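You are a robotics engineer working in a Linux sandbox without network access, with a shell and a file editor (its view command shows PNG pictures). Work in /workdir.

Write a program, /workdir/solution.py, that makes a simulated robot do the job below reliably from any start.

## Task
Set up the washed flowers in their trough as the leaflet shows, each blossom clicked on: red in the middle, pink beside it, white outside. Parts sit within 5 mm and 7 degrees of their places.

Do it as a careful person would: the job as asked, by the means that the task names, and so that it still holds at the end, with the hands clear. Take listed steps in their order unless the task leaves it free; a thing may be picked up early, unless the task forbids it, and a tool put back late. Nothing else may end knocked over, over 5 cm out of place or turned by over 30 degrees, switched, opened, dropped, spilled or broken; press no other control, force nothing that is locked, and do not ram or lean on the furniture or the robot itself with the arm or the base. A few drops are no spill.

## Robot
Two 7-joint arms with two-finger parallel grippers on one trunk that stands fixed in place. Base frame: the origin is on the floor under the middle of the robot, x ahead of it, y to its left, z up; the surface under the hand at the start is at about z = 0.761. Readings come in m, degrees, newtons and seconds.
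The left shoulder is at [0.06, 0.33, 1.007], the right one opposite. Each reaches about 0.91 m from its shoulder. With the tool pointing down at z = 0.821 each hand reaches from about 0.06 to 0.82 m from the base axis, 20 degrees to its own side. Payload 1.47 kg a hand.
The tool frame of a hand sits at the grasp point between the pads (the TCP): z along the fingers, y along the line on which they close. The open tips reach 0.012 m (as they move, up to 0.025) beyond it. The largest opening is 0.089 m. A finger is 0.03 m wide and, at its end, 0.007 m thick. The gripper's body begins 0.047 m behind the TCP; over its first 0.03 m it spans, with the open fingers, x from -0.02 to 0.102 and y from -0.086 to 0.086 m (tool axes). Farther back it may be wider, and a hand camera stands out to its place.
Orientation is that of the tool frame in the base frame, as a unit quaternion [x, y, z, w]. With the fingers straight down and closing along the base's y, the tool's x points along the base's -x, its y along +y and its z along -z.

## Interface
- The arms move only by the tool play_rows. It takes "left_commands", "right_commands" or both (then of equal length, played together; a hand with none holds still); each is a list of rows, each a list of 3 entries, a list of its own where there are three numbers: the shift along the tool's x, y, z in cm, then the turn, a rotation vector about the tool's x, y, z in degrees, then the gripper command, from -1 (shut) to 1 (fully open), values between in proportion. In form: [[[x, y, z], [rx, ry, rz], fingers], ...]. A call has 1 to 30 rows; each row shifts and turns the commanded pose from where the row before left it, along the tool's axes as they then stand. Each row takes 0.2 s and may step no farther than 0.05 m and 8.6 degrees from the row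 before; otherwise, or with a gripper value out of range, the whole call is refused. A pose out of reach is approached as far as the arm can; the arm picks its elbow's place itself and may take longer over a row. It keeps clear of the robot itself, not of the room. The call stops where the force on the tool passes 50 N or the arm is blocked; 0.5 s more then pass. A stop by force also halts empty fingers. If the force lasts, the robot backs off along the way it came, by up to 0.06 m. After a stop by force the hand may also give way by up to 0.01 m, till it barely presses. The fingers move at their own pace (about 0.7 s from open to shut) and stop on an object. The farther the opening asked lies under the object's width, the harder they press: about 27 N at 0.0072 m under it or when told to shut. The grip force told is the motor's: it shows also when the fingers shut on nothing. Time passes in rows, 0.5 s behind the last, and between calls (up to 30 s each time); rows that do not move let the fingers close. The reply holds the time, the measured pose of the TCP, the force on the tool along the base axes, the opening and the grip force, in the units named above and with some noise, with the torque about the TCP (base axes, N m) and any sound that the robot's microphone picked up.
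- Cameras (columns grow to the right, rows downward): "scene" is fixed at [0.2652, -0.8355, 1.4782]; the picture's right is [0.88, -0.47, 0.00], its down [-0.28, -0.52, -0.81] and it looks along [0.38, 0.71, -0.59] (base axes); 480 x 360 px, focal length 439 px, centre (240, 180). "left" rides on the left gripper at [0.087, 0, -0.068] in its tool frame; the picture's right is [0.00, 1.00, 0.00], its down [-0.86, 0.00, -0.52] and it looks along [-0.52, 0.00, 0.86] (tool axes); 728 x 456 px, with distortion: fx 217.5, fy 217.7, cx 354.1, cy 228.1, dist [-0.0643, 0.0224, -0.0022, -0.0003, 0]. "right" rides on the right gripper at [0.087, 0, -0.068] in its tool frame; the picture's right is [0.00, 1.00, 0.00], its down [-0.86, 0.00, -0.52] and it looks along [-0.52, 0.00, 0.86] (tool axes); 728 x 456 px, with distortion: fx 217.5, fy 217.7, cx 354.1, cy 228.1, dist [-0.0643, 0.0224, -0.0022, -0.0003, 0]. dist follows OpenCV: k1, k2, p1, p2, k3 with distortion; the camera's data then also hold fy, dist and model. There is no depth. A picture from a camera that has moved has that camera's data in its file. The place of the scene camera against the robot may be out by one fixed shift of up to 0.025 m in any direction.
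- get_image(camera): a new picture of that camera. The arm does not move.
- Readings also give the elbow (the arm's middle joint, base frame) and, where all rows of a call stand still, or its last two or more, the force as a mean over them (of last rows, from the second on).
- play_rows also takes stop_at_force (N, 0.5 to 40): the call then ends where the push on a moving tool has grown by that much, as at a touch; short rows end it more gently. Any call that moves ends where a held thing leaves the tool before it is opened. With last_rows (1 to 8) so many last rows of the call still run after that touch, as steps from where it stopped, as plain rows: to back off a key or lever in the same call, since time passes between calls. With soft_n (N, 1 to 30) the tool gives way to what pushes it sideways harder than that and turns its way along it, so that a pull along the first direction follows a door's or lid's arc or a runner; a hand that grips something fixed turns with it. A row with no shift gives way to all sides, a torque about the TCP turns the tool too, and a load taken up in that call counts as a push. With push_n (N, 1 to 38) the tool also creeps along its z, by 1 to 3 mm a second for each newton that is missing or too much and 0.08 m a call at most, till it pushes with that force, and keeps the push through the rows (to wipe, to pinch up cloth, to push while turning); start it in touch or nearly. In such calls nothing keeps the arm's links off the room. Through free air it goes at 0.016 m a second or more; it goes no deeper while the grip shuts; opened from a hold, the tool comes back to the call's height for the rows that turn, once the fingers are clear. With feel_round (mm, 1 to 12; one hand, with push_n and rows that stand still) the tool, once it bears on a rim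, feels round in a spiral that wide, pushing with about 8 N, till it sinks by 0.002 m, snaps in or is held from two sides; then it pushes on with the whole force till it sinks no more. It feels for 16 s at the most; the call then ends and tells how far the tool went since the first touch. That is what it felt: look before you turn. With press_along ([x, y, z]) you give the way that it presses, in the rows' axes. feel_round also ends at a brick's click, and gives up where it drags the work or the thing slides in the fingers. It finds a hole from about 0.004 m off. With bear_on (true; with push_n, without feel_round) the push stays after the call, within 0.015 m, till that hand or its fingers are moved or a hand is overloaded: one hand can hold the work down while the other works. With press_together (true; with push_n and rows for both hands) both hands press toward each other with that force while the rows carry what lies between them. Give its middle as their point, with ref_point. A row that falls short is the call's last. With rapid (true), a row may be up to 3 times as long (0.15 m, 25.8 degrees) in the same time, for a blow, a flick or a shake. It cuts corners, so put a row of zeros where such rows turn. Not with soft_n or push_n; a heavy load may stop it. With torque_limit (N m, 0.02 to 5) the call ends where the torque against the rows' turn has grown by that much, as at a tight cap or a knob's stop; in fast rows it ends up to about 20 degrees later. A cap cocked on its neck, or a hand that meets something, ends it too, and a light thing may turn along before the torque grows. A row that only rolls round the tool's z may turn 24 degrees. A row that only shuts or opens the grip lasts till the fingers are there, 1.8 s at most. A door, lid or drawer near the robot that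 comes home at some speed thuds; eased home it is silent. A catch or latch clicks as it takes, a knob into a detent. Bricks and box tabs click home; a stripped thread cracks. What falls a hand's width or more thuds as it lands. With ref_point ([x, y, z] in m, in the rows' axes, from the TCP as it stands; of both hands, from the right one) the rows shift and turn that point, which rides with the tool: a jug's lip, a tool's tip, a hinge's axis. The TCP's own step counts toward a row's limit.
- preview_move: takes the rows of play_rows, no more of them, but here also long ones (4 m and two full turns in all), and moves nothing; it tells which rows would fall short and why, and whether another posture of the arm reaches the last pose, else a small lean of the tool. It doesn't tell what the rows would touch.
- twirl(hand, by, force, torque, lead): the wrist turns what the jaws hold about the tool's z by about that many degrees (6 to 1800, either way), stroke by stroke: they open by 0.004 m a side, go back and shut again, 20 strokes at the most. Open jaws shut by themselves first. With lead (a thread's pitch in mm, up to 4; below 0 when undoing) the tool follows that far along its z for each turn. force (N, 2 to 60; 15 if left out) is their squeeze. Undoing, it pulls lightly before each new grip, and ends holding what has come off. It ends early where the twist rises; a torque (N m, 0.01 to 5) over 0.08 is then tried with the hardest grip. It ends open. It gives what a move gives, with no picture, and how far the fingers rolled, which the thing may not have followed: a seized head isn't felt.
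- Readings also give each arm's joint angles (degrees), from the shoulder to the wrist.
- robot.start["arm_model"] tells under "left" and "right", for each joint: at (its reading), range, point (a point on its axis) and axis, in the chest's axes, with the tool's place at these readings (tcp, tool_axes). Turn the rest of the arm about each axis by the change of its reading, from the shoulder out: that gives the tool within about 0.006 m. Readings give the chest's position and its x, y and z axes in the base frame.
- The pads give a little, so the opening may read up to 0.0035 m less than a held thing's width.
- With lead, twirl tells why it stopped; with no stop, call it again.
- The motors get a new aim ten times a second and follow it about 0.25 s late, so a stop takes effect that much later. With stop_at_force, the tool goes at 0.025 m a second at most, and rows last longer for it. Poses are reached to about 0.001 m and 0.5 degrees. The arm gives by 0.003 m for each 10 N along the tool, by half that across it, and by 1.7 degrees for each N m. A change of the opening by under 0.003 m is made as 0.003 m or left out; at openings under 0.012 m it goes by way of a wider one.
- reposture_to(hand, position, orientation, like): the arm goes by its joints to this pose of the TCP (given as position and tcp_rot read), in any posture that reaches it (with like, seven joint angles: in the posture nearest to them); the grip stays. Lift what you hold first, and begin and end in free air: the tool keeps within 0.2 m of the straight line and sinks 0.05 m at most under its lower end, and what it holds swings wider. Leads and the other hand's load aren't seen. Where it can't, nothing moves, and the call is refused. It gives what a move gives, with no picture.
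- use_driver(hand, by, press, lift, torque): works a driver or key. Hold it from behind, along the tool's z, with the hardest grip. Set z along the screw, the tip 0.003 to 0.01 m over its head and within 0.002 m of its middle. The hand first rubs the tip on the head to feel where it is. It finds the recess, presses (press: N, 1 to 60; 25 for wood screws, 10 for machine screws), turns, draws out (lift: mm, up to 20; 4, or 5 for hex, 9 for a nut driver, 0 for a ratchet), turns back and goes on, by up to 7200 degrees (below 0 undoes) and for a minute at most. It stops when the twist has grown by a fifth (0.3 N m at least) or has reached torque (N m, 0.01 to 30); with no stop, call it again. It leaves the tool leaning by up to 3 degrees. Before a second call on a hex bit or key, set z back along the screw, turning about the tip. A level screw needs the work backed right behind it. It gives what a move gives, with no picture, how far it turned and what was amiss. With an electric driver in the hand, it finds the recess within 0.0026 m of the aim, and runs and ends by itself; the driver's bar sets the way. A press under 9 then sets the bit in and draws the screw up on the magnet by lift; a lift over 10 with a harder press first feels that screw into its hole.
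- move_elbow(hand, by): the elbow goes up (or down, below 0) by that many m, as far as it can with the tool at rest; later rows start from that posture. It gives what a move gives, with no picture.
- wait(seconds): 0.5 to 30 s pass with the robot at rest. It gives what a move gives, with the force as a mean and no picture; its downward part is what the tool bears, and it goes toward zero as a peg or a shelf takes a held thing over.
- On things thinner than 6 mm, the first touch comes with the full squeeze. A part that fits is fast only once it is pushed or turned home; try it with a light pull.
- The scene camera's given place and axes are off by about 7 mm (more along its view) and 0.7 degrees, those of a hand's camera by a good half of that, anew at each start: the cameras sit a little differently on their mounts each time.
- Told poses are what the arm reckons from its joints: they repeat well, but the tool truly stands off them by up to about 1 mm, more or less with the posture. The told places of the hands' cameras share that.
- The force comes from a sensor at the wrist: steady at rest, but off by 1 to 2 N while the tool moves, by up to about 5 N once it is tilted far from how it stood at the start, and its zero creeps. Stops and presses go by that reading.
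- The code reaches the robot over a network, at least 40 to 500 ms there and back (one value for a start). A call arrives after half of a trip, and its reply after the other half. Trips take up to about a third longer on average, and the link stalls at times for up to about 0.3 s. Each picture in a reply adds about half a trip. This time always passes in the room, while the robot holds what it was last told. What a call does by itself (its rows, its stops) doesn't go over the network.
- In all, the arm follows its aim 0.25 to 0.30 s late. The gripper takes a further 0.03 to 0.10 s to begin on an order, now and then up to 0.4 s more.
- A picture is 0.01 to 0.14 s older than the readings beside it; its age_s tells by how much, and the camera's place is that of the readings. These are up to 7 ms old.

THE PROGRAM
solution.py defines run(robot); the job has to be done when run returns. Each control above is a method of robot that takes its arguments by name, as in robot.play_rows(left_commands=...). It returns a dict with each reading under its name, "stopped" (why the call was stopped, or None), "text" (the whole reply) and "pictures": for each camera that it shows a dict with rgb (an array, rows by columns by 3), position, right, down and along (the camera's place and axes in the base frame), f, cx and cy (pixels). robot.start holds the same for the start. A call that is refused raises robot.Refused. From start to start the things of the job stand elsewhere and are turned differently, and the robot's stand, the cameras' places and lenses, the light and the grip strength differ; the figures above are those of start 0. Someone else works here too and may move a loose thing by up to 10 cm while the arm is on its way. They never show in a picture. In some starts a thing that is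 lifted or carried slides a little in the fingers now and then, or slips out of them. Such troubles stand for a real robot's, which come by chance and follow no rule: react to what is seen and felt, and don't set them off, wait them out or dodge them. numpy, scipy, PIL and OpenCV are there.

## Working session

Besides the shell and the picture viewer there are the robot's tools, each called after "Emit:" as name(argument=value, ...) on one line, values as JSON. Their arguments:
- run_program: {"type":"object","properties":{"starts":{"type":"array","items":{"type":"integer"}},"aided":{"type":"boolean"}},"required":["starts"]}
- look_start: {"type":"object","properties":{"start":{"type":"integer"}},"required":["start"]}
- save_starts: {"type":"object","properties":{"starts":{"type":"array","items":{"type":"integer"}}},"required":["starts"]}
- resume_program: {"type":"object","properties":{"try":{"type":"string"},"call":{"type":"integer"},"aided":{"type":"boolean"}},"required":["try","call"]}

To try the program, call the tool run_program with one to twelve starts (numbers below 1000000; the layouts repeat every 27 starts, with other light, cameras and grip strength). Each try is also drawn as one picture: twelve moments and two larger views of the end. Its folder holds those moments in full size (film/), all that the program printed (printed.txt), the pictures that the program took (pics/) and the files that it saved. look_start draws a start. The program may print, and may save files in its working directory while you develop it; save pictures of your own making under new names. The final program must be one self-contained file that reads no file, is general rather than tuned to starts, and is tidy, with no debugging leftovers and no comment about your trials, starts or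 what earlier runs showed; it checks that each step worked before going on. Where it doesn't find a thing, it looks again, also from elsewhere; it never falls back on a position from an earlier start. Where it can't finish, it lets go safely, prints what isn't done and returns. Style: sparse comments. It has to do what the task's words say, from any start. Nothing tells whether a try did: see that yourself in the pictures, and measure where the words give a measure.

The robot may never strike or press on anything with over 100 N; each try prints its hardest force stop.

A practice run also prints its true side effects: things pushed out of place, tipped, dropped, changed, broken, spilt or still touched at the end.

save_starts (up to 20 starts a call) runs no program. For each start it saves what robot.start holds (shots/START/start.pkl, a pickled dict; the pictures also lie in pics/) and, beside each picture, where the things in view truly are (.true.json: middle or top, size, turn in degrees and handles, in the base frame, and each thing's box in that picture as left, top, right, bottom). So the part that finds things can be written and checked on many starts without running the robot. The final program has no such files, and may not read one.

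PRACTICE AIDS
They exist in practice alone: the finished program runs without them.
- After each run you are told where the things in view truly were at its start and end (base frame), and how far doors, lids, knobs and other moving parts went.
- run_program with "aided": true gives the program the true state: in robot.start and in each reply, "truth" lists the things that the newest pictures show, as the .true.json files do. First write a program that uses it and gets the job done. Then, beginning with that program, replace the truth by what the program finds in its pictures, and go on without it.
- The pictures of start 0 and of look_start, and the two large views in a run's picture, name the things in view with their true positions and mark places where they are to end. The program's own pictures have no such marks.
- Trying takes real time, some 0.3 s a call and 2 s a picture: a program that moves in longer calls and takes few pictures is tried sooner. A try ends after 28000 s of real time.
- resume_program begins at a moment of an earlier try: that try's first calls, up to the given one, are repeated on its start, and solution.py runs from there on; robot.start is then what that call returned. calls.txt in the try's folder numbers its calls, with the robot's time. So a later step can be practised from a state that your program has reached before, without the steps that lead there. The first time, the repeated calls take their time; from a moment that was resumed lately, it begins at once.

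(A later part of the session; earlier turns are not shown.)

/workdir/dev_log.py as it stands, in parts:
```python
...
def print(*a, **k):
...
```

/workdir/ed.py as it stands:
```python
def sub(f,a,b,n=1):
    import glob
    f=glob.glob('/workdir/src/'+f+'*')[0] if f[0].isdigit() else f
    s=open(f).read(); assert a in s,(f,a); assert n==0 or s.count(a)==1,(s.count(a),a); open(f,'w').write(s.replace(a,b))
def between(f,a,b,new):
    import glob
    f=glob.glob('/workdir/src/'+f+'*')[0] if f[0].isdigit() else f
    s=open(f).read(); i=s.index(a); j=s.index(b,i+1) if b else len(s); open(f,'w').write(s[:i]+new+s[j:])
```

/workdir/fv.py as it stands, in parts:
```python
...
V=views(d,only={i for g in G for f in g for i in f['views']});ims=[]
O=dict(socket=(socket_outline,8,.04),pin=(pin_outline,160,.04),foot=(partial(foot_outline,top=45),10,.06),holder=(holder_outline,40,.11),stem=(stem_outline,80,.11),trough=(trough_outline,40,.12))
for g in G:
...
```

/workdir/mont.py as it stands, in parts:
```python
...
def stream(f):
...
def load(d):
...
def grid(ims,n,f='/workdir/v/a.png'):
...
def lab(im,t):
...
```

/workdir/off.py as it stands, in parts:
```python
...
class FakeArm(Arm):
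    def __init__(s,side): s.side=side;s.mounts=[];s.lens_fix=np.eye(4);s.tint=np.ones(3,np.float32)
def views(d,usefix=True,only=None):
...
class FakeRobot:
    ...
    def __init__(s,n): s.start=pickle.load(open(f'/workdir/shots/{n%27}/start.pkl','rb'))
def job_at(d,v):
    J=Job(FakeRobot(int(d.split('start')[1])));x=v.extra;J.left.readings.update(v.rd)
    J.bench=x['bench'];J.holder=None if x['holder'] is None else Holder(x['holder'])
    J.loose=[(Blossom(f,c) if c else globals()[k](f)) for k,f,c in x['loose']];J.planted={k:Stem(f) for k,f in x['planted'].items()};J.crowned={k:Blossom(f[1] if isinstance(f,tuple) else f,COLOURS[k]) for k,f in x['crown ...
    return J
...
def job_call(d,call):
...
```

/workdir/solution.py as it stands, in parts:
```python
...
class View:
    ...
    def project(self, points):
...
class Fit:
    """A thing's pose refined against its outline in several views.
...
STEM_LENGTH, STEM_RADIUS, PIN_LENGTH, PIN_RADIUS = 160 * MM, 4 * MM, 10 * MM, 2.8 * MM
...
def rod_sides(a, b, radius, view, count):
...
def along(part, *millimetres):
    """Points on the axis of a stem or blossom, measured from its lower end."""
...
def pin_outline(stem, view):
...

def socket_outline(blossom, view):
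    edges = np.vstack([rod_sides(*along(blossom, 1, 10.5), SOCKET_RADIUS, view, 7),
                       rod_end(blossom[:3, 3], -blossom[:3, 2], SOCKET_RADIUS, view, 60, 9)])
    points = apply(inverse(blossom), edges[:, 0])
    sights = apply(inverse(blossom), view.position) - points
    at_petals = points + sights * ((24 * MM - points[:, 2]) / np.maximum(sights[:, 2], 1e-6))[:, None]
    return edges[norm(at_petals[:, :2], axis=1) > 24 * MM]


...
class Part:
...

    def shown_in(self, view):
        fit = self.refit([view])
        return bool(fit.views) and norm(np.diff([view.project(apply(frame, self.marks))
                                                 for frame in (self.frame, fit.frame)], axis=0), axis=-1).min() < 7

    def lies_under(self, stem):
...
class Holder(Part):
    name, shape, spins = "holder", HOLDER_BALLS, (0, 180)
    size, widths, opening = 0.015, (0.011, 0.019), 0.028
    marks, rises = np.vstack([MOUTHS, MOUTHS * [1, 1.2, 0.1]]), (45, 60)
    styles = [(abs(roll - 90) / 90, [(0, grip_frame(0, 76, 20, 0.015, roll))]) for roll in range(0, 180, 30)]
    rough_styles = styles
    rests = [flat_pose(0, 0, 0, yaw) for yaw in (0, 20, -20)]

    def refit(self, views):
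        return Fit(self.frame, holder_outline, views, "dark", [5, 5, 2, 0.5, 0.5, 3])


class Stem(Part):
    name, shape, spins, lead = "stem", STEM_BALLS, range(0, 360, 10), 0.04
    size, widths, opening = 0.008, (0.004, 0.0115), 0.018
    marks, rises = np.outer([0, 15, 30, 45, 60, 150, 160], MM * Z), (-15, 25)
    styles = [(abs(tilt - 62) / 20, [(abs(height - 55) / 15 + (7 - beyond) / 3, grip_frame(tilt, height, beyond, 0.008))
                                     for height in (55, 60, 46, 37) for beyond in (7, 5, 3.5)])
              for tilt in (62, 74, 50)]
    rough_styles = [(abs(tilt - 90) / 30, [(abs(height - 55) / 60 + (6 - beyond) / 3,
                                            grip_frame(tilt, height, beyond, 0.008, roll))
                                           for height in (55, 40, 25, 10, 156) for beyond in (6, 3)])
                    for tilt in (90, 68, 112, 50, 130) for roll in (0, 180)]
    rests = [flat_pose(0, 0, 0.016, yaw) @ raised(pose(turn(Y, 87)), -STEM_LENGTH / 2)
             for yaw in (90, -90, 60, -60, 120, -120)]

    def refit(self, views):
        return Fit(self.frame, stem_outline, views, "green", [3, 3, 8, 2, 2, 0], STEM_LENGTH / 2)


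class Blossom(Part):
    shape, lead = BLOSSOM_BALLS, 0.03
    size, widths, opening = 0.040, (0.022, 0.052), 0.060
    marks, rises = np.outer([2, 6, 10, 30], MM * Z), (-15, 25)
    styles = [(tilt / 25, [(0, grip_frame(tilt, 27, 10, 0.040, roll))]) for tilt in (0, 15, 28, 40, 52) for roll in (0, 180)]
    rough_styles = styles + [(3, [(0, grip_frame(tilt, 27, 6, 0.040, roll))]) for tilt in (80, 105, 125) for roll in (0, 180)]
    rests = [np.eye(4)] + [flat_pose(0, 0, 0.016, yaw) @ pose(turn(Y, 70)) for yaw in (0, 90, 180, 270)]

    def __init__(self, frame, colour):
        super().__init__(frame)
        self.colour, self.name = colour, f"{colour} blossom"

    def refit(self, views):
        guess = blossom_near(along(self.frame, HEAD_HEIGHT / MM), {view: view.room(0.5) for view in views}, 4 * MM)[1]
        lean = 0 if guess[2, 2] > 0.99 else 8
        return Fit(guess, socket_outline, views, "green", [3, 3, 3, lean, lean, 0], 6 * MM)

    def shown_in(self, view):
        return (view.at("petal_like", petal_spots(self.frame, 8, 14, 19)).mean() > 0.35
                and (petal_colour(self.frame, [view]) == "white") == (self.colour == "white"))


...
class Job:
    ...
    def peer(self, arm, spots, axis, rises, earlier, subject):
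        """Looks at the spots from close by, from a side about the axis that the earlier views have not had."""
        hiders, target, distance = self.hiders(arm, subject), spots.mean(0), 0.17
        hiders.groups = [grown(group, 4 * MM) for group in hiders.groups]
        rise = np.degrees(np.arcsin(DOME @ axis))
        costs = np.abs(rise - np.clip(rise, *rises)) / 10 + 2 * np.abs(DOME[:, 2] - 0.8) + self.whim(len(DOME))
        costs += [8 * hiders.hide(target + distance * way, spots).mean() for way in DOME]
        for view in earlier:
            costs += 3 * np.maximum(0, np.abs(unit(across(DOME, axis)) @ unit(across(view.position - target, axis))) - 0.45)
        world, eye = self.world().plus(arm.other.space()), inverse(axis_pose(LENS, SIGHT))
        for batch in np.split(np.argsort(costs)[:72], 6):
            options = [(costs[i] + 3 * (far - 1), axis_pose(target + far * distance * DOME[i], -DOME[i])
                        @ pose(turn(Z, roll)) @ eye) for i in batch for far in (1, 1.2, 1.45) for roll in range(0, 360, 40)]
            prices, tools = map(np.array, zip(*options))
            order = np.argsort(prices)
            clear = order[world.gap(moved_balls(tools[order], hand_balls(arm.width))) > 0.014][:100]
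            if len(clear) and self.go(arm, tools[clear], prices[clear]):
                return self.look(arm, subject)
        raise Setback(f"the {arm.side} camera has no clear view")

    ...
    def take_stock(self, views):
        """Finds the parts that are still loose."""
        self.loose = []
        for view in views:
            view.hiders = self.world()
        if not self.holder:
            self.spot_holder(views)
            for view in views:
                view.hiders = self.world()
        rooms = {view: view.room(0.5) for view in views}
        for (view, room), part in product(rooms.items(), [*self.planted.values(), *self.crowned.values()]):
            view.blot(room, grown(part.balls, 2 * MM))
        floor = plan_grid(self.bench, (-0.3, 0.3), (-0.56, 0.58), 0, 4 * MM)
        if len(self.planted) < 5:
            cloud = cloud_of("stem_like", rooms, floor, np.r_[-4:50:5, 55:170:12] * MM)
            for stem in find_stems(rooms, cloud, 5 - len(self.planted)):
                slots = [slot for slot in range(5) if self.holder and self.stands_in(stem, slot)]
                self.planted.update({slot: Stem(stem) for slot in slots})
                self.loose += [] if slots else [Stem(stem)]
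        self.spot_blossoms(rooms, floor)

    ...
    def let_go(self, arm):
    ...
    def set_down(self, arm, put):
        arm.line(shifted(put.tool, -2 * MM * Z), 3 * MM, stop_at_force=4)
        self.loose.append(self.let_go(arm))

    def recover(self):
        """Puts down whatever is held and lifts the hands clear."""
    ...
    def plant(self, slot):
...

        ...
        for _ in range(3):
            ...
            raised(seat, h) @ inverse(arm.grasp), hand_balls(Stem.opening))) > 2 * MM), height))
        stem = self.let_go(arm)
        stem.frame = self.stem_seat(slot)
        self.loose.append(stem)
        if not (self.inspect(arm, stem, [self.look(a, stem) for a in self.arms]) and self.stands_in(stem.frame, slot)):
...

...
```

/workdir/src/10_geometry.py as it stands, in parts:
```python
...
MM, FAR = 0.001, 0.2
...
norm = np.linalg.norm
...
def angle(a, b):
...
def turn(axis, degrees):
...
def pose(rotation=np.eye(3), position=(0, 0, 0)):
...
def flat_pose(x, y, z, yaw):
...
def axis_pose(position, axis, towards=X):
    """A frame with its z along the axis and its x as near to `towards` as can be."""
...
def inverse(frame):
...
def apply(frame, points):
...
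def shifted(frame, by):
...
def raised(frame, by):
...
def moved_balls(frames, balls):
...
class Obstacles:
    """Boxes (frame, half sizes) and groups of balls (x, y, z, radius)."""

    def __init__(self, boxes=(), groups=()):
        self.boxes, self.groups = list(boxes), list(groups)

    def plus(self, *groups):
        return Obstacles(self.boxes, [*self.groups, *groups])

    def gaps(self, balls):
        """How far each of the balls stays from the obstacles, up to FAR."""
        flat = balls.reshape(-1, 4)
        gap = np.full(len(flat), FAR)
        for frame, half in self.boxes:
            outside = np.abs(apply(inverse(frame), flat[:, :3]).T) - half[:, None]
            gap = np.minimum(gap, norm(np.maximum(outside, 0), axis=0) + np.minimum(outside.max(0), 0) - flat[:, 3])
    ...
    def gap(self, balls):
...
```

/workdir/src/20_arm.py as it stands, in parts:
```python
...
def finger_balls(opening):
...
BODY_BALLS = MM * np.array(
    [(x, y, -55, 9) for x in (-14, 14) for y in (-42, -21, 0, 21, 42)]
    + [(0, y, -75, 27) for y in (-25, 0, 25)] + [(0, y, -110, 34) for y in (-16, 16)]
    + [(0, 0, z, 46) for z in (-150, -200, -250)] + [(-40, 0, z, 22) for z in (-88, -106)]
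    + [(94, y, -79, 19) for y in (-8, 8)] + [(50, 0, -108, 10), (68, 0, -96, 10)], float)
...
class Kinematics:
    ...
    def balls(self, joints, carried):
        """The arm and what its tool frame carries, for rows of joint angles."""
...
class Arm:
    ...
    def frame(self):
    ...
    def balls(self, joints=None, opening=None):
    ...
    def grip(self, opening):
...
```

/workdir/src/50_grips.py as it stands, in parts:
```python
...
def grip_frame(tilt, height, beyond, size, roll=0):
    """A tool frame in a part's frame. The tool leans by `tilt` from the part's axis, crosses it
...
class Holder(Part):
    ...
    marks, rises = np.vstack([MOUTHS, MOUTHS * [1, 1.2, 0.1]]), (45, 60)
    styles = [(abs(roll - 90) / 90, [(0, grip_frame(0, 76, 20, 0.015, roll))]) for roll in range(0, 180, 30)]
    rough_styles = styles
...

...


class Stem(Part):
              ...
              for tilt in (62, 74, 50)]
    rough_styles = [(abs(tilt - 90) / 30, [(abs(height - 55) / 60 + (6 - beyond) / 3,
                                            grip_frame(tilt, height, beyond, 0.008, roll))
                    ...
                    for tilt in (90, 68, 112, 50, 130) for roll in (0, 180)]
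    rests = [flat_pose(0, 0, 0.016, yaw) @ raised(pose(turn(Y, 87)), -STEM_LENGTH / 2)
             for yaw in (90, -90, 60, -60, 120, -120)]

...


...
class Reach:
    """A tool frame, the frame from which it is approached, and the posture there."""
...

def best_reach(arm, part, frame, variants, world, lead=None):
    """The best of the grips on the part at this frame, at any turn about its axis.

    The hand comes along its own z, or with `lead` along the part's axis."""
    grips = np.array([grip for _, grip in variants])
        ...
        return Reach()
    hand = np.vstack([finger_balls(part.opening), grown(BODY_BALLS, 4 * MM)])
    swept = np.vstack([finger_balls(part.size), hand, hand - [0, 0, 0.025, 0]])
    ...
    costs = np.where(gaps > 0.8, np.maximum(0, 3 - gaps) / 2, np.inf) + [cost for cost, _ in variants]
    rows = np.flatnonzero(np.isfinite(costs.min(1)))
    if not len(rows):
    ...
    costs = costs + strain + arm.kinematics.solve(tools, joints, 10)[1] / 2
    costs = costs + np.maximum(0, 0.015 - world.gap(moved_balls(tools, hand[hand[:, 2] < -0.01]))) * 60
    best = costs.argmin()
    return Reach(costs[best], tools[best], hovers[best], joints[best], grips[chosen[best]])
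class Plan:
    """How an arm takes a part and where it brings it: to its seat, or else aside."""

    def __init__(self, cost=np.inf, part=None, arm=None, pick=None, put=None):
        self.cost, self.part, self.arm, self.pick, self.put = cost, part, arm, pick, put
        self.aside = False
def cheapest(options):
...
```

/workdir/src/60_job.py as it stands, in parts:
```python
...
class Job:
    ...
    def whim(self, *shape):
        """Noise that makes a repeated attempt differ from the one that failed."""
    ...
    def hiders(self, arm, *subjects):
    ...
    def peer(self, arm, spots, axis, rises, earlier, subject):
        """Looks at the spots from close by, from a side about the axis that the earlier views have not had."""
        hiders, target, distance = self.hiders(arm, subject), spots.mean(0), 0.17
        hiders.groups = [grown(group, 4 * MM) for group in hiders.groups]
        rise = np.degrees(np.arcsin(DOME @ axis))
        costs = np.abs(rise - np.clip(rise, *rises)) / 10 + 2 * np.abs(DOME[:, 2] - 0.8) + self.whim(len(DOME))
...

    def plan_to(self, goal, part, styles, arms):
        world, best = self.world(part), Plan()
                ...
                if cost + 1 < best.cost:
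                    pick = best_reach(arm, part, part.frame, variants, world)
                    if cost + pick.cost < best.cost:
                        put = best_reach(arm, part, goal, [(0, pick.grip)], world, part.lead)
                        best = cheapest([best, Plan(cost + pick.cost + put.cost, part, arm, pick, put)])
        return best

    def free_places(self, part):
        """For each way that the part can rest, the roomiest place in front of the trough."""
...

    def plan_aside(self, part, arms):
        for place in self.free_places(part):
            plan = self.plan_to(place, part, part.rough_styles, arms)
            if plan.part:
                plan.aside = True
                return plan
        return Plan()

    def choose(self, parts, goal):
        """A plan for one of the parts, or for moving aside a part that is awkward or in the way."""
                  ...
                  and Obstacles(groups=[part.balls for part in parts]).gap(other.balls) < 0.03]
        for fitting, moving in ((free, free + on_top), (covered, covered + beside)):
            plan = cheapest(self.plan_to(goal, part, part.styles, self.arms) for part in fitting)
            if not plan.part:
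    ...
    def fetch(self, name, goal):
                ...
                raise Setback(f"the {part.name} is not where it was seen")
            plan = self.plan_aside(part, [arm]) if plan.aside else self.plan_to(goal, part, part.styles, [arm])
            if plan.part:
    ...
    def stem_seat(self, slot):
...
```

```bash
cd /workdir && python - <<'E'
from ed import *
sub('50','''    styles = [(abs(roll - 90) / 90, [(0, grip_frame(0, 76, 20, 0.015, roll))]) for roll in range(0, 180, 30)]''',
'''    styles = [(abs(spin - 90) / 90 + abs(tilt) / 20, [(0, pose(turn(Z, spin)) @ grip_frame(tilt, 66, 10, 0.015))])
              for spin in range(0, 180, 30) for tilt in (0, 12, -12, 22)]''')
between('50','    rough_styles = [(abs(tilt - 90) / 30','    rests = [flat_pose(0, 0, 0.016, yaw) @ raised','''    rough_styles = [(abs(tilt - 90) / 30, [(abs(height - 55) / 60 + (6 - beyond) / 3 + abs(aside) / 6,
                                            shifted(grip_frame(tilt, height, beyond, 0.008, roll), aside * MM * Y))
                                           for height in (55, 40, 25, 10, 0, 156, 163) for beyond in (6, 3)
                                           for aside in (0, 3, -3)])
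                    for tilt in (90, 68, 112, 50, 130) for roll in (0, 180)]
''')
sub('10','''    def __init__(self, boxes=(), groups=()):
        self.boxes, self.groups = list(boxes), list(groups)
''','''    def __init__(self, boxes=(), groups=()):
        self.boxes, self.groups = list(boxes), list(groups)

    def around(self, point, radius):
        """Only the obstacles that come within the radius of the point."""
        ball = np.array([(*point, radius)])
        return Obstacles([box for box in self.boxes if Obstacles([box]).gap(ball) < 0],
                         [group for group in self.groups if Obstacles(groups=[group]).gap(ball) < 0])

    def grown(self, by):
        return Obstacles([(frame, half + by) for frame, half in self.boxes], [grown(group, by) for group in self.groups])
''')
between('50','    hand = np.vstack([finger_balls(part.opening), grown','    rows = np.flatnonzero','''    fingers, body = finger_balls(part.opening), grown(BODY_BALLS, 4 * MM)
    fingers, body = (np.vstack([balls, balls - [0, 0, 0.025, 0]]) for balls in (fingers, body))
    nearby = world.around(tools[..., :3, 3].mean((0, 1)), 0.2)
    gaps = nearby.gap(moved_balls(tools, np.vstack([finger_balls(part.size), fingers]))) / MM + slack
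    free = gaps > 0.8
    room = world.gap(moved_balls(tools[free], body)) / MM
    costs = np.full(gaps.shape, np.inf)
    costs[free] = np.where(room > 0, np.maximum(0, 3 + slack - gaps[free]) / 2 + np.maximum(0, 15 - room) / 16, np.inf)
    costs += [cost for cost, _ in variants]
''')
sub('50','''    costs = costs + np.maximum(0, 0.015 - world.gap(moved_balls(tools, hand[hand[:, 2] < -0.01]))) * 60
''','')
sub('50','def best_reach(arm, part, frame, variants, world, lead=None):','def best_reach(arm, part, frame, variants, world, lead=None, slack=0):')
sub('50','''or with `lead` along the part's axis."""''','''or with `lead` along the part's axis. The fingers may graze
    other things by `slack` millimetres."""''')
sub('50','''pick=None, put=None):
        self.cost, self.part, self.arm, self.pick, self.put = cost, part, arm, pick, put''','''pick=None, put=None, slack=0):
        self.cost, self.part, self.arm, self.pick, self.put, self.slack = cost, part, arm, pick, put, slack''')
sub('60','def plan_to(self, goal, part, styles, arms):','def plan_to(self, goal, part, styles, arms, slack):')
sub('60','pick = best_reach(arm, part, part.frame, variants, world)','pick = best_reach(arm, part, part.frame, variants, world, slack=slack)')
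sub('60','part, arm, pick, put)])','part, arm, pick, put, slack)])')
sub('60','def plan_aside(self, part, arms):','def plan_aside(self, part, arms, slack):')
sub('60','part.rough_styles, arms)','part.rough_styles, arms, slack)')
between('60','        for fitting, moving in ((free','            if plan.part:\n                return plan\n        raise','''        for slack, (fitting, moving) in product((0, 2, 5), ((free, free + on_top), (covered, covered + beside))):
            plan = cheapest(self.plan_to(goal, part, part.styles, self.arms, slack) for part in fitting)
            if not plan.part:
                plan = cheapest(self.plan_aside(part, self.arms, slack) for part in moving)
''')
sub('60','''            plan = self.plan_aside(part, [arm]) if plan.aside else self.plan_to(goal, part, part.styles, [arm])''','''            planner = partial(self.plan_aside, part) if plan.aside else partial(self.plan_to, goal, part, part.styles)
            plan = planner([arm], plan.slack + 1)''')
sub('60','''        hiders, target, distance = self.hiders(arm, subject), spots.mean(0), 0.17
        hiders.groups = [grown(group, 4 * MM) for group in hiders.groups]
''','''        hiders, target, distance = self.hiders(arm, subject).grown(3 * MM), spots.mean(0), 0.17
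''')
between('60','    def plan_to(','    def free_places','''    def plan_to(self, goals, part, styles, arms, slack):
        """The cheapest way to bring the part to one of the goals, the earlier the better."""
        world, best = self.world(part), Plan()
        for arm in sorted(arms, key=lambda arm: norm(part.frame[:3, 3] - arm.kinematics.points[0])):
            for cost, variants in sorted(styles, key=lambda style: style[0]):
                cost += 1 + self.whim()
                pick = best_reach(arm, part, part.frame, variants, world, slack=slack) if cost + 1 < best.cost else Reach()
                for rank, goal in enumerate(goals):
                    if cost + pick.cost + rank < best.cost:
                        put = best_reach(arm, part, goal, [(0, pick.grip)], world, part.lead)
                        best = cheapest([best, Plan(cost + pick.cost + rank + put.cost, part, arm, pick, put, slack)])
        return best

''')
between('60','    def plan_aside','    def choose','''    def plan_aside(self, part, arms, slack):
        plan = self.plan_to(self.free_places(part), part, part.rough_styles, arms, slack)
        plan.aside = True
        return plan

''')
sub('60','self.plan_to(goal, part','self.plan_to([goal], part')
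sub('60','self.plan_to, goal,','self.plan_to, [goal],')
sub('60','''hiders, target, distance = self.hiders(arm, subject).grown(3 * MM), spots''','''hiders, target, distance = self.hiders(arm, subject).padded(4 * MM), spots''')
sub('10','''    def grown(self, by):
        return Obstacles([(frame, half + by) for frame, half in self.boxes], [''','''    def padded(self, by):
        return Obstacles(self.boxes, [''')
E
cat > t1.py <<'E'
from off import *
import resource
J=job_call('012_start4',47);t=time.time();p=J.choose(J.loose[:1],J.holder_seat);print(p.cost,p.aside,time.time()-t)
for d in('012_start2','012_start10'):
    L=load(d);J=job_call(d,L[-1]['extra']['call']);t=time.time();p=J.choose([p for p in J.loose if p.name=='stem'],raised(J.stem_seat(4),.02));print(p.cost,p.aside,p.slack,p.pick.grip[:3,3]*1e3,time.time()-t)
J.loose=[p for p in J.loose if p.name!='stem'];base=list(J.loose)
rng=np.random.default_rng(1);n=0;out=[]
while n<60:
    foot=np.array([rng.uniform(-.22,.15),rng.uniform(.0,.47),0]);yaw=rng.uniform(0,360);dirn=turn(Z,yaw)@X
    fl=lambda p:0 if -.185<p[0]<.065 and abs(p[1])<.38 else -.008
    leaf=foot+.12*dirn;foot[2]=fl(foot)+.004;leaf[2]=fl(leaf)+.0185
    s=Stem(J.bench@axis_pose(foot,leaf-foot))
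    if J.world().gap(s.balls[:28])<-.001 or J.world().gap(s.balls)<-.008 or leaf[0]<-.2 or leaf[0]>.12: continue
    n+=1;J.loose=base+[s];t=time.time()
    try: p=J.choose([s],raised(J.stem_seat(4),.02));out.append(('A' if p.aside else 'D')+str(p.slack)+':%.0f'%(time.time()-t))
    except Setback: print('FAIL',foot*1e3,leaf*1e3,time.time()-t)
    J.loose=base
print(' '.join(out),resource.getrusage(0).ru_maxrss//1024)
E
python t1.py
```

```text
3.1618931373639656 False 1.67844820022583
9.929482216321432 True 2 [-16.68   3.   142.01] 6.427293062210083
8.86401433082074 False 5 [-20.45   0.    65.86] 6.8120293617248535
D0:0 D0:0 D0:1 D0:1 D0:1 D0:0 A0:3 D0:0 D0:0 A0:4 D0:0 D0:1 D0:0 D0:0 D0:0 A0:4 D0:0 D0:0 D0:1 A0:3 A0:4 D0:0 D0:1 D0:0 D0:0 D0:0 D0:0 D0:0 D0:1 D0:0 D0:0 D0:0 D0:1 D0:0 D0:0 D0:0 D0:1 D0:1 D0:1 D0:0 D0:0 D0:0 A0:5 A0:4 A0:4 D0:0 A0:4 D0:1 D0:0 D0:0 D0:0 D0:0 A0:3 D0:0 A0:4 D0:0 D0:0 D0:1 D0:1 A0:3 142
```

```bash
cd /workdir && cat > t1.py <<'E'
from off import *
ims=[]
for d,I,P in (('012_start5',[86,87,88],[.683,-.045,.785]),('012_start23',[77,78,79,80],[.607,-.101,.785])):
    V=views(d,only=I)
    for i in I:
        im,dr=around(V[i],P,150,150,2);dr([P]);ims.append(lab(im,f'{i} rise {90-angle(V[i].position-P,Z):.0f} d {norm(V[i].position-P):.2f}'))
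V=views('012_start0',only=[79]);ims.append(cv2.resize(V[79].rgb[40:340,200:500,::-1],(300,300)))
grid(ims,4)
C=stream('runs/012_start0/calls.pkl');c=[c for c in C if c.get('reply',{}).get('clock')==487.2][0];print(c['reply']['stopped'][:30],c['reply']['left_contact_force'],apply(inverse(c['state']['bench']),c['reply']['left_position'])*1e3,Rotation.from_quat(c['reply']['left_tcp_rot']).as_matrix())
E
python t1.py
```

```text
stopped in row 7 (left hand):  [-0.3, 0.0, 0.0] [-141.05  202.58   56.28] [[-0.69  0.18 -0.7 ]
 [-0.03  0.96  0.28]
 [ 0.72  0.21 -0.66]]
```

View /workdir/v/a.png

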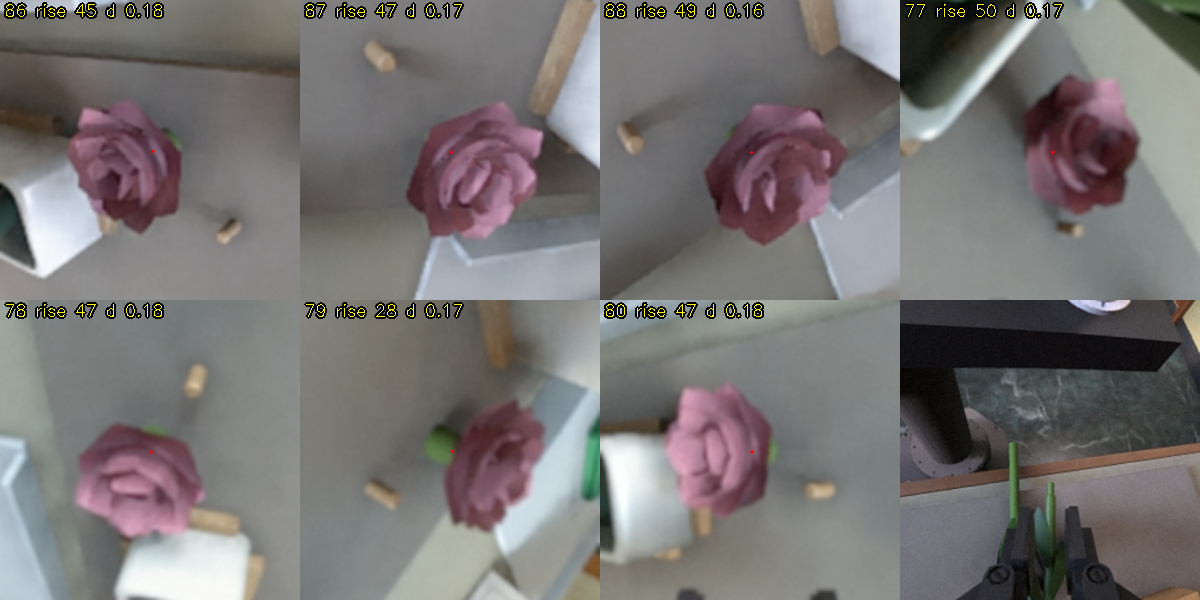

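```bash
cd /workdir && python - <<'E'
from ed import *
sub('50','for aside in (0, 3, -3)])','for aside in (0, 3, -3) if height < 100 or tilt <= 90])')
sub('50','marks, rises = np.outer([2, 6, 10, 30], MM * Z), (-15, 25)','marks, rises = np.outer([8, 12, 30], MM * Z), (-15, 28)')
sub('60','np.abs(rise - np.clip(rise, *rises)) / 10 +','((rise - np.clip(rise, *rises)) / 10) ** 2 +')
sub('50','''    def shown_in(self, view):
        fit = self.refit([view])
        return bool(fit.views) and norm(np.diff([view.project(apply(frame, self.marks))
                                                 for frame in (self.frame, fit.frame)], axis=0), axis=-1).min() < 7
''','''    def refit(self, views, leeway=1):
        return Fit(self.frame, type(self).outline, views, self.kind, leeway * np.array(self.spread), self.pivot)

    def shown_in(self, view):
        return bool(self.refit([view], 0.4).views)
''')
sub('50','''
    def refit(self, views):
        return Fit(self.frame, holder_outline, views, "dark", [5, 5, 2, 0.5, 0.5, 3])
''','')
sub('50','''    size, widths, opening = 0.015,''','''    outline, kind, spread, pivot = holder_outline, "dark", [5, 5, 2, 0.5, 0.5, 3], 0
    size, widths, opening = 0.015,''')
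sub('50','''
    def refit(self, views):
        return Fit(self.frame, stem_outline, views, "green", [3, 3, 8, 2, 2, 0], STEM_LENGTH / 2)
''','''

class PlantedStem(Stem):
    outline, spread = planted_outline, [2, 2, 4, 1.5, 1.5, 0]
    marks = np.outer([45, 55, 65, 150, 160], MM * Z)
''')
sub('50','''    size, widths, opening = 0.008,''','''    outline, kind, spread, pivot = stem_outline, "green", [3, 3, 8, 2, 2, 0], STEM_LENGTH / 2
    size, widths, opening = 0.008,''')
sub('40','def socket_outline','''def planted_outline(stem, view):
    return np.vstack([rod_sides(*along(stem, 45, 68), STEM_RADIUS, view, 9), pin_outline(stem, view)])


def socket_outline''')
sub('60','''        stem = self.let_go(arm)
        stem.frame = self.stem_seat(slot)
''','''        self.let_go(arm)
        stem = PlantedStem(self.stem_seat(slot))
''')
sub('60','{slot: Stem(stem) for','{slot: PlantedStem(stem) for')
sub('fv.py',"stem=(stem_outline,80,.11),","stem=(stem_outline,80,.11),planted=(planted_outline,100,.08),")
sub('off.py',"J.planted={k:Stem(f)","J.planted={k:PlantedStem(f)")
E
cat src/*.py dev_log.py > solution.py; cat runs/012_start*/notes.txt | grep -A1 -B3 "lower" | awk '/lower/{printf "%s ",$2} /snap/{printf "S\n"}' | tr '\n' ' ' | cut -c1-1500; grep -c refused runs/012_start*/notes.txt | tr '\n' ' '; grep -h "stop" runs/012*/notes.txt | grep -v "touch\|sank" | head
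```

```text
2.0 20.0 0.0 20.0 20.0 20.0 2.0 20.0 2.0 20.0 0.0 3.7 S 10.3 -3.8 S 4.3 S 2.0 -3.6 S S 1.6 flowers -3.0 20.0 2.0 20.0 10.0 20.0 4.0 20.0 2.0 33.4 31.8 -3.0 20.0 0.0 20.0 3.0 20.0 0.0 20.0 6.0 -0.4 20.0 12.4 20.0 2.0 20.0 0.0 20.0 0.5 20.0 8.0 4.0 S 1.9 -2.9 S 3.4 S 1.4 S 4.6 S flowers -3.0 20.0 2.0 20.0 -0.0 20.0 2.0 20.0 18.0 20.0 0.0 4.3 -2.1 -1.1 S 12.0 -2.3 S 4.5 S 3.8 S 4.7 S flowers -3.0 20.0 1.3 20.0 2.1 20.0 0.0 20.0 0.0 20.0 0.0 3.6 S S 1.3 3.9 S 2.3 S 4.7 S flowers -3.0 20.0 0.9 20.0 1.3 20.0 2.0 20.0 0.0 20.0 0.0 3.0 S 10.2 -2.9 S 3.5 -2.1 S 2.0 S 3.7 S flowers 1.6 20.0 0.0 20.0 4.0 20.0 4.0 20.0 6.0 20.0 0.0 3.5 -4.4 -2.9 S 2.4 -3.5 S 2.6 S 1.8 S S 1.8 flowers 
runs/012_start0/notes.txt:0 runs/012_start10/notes.txt:0 runs/012_start2/notes.txt:0 runs/012_start23/notes.txt:0 runs/012_start26/notes.txt:3 runs/012_start4/notes.txt:0 runs/012_start5/notes.txt:0 runs/012_start7/notes.txt:1 runs/012_start8/notes.txt:2 
```

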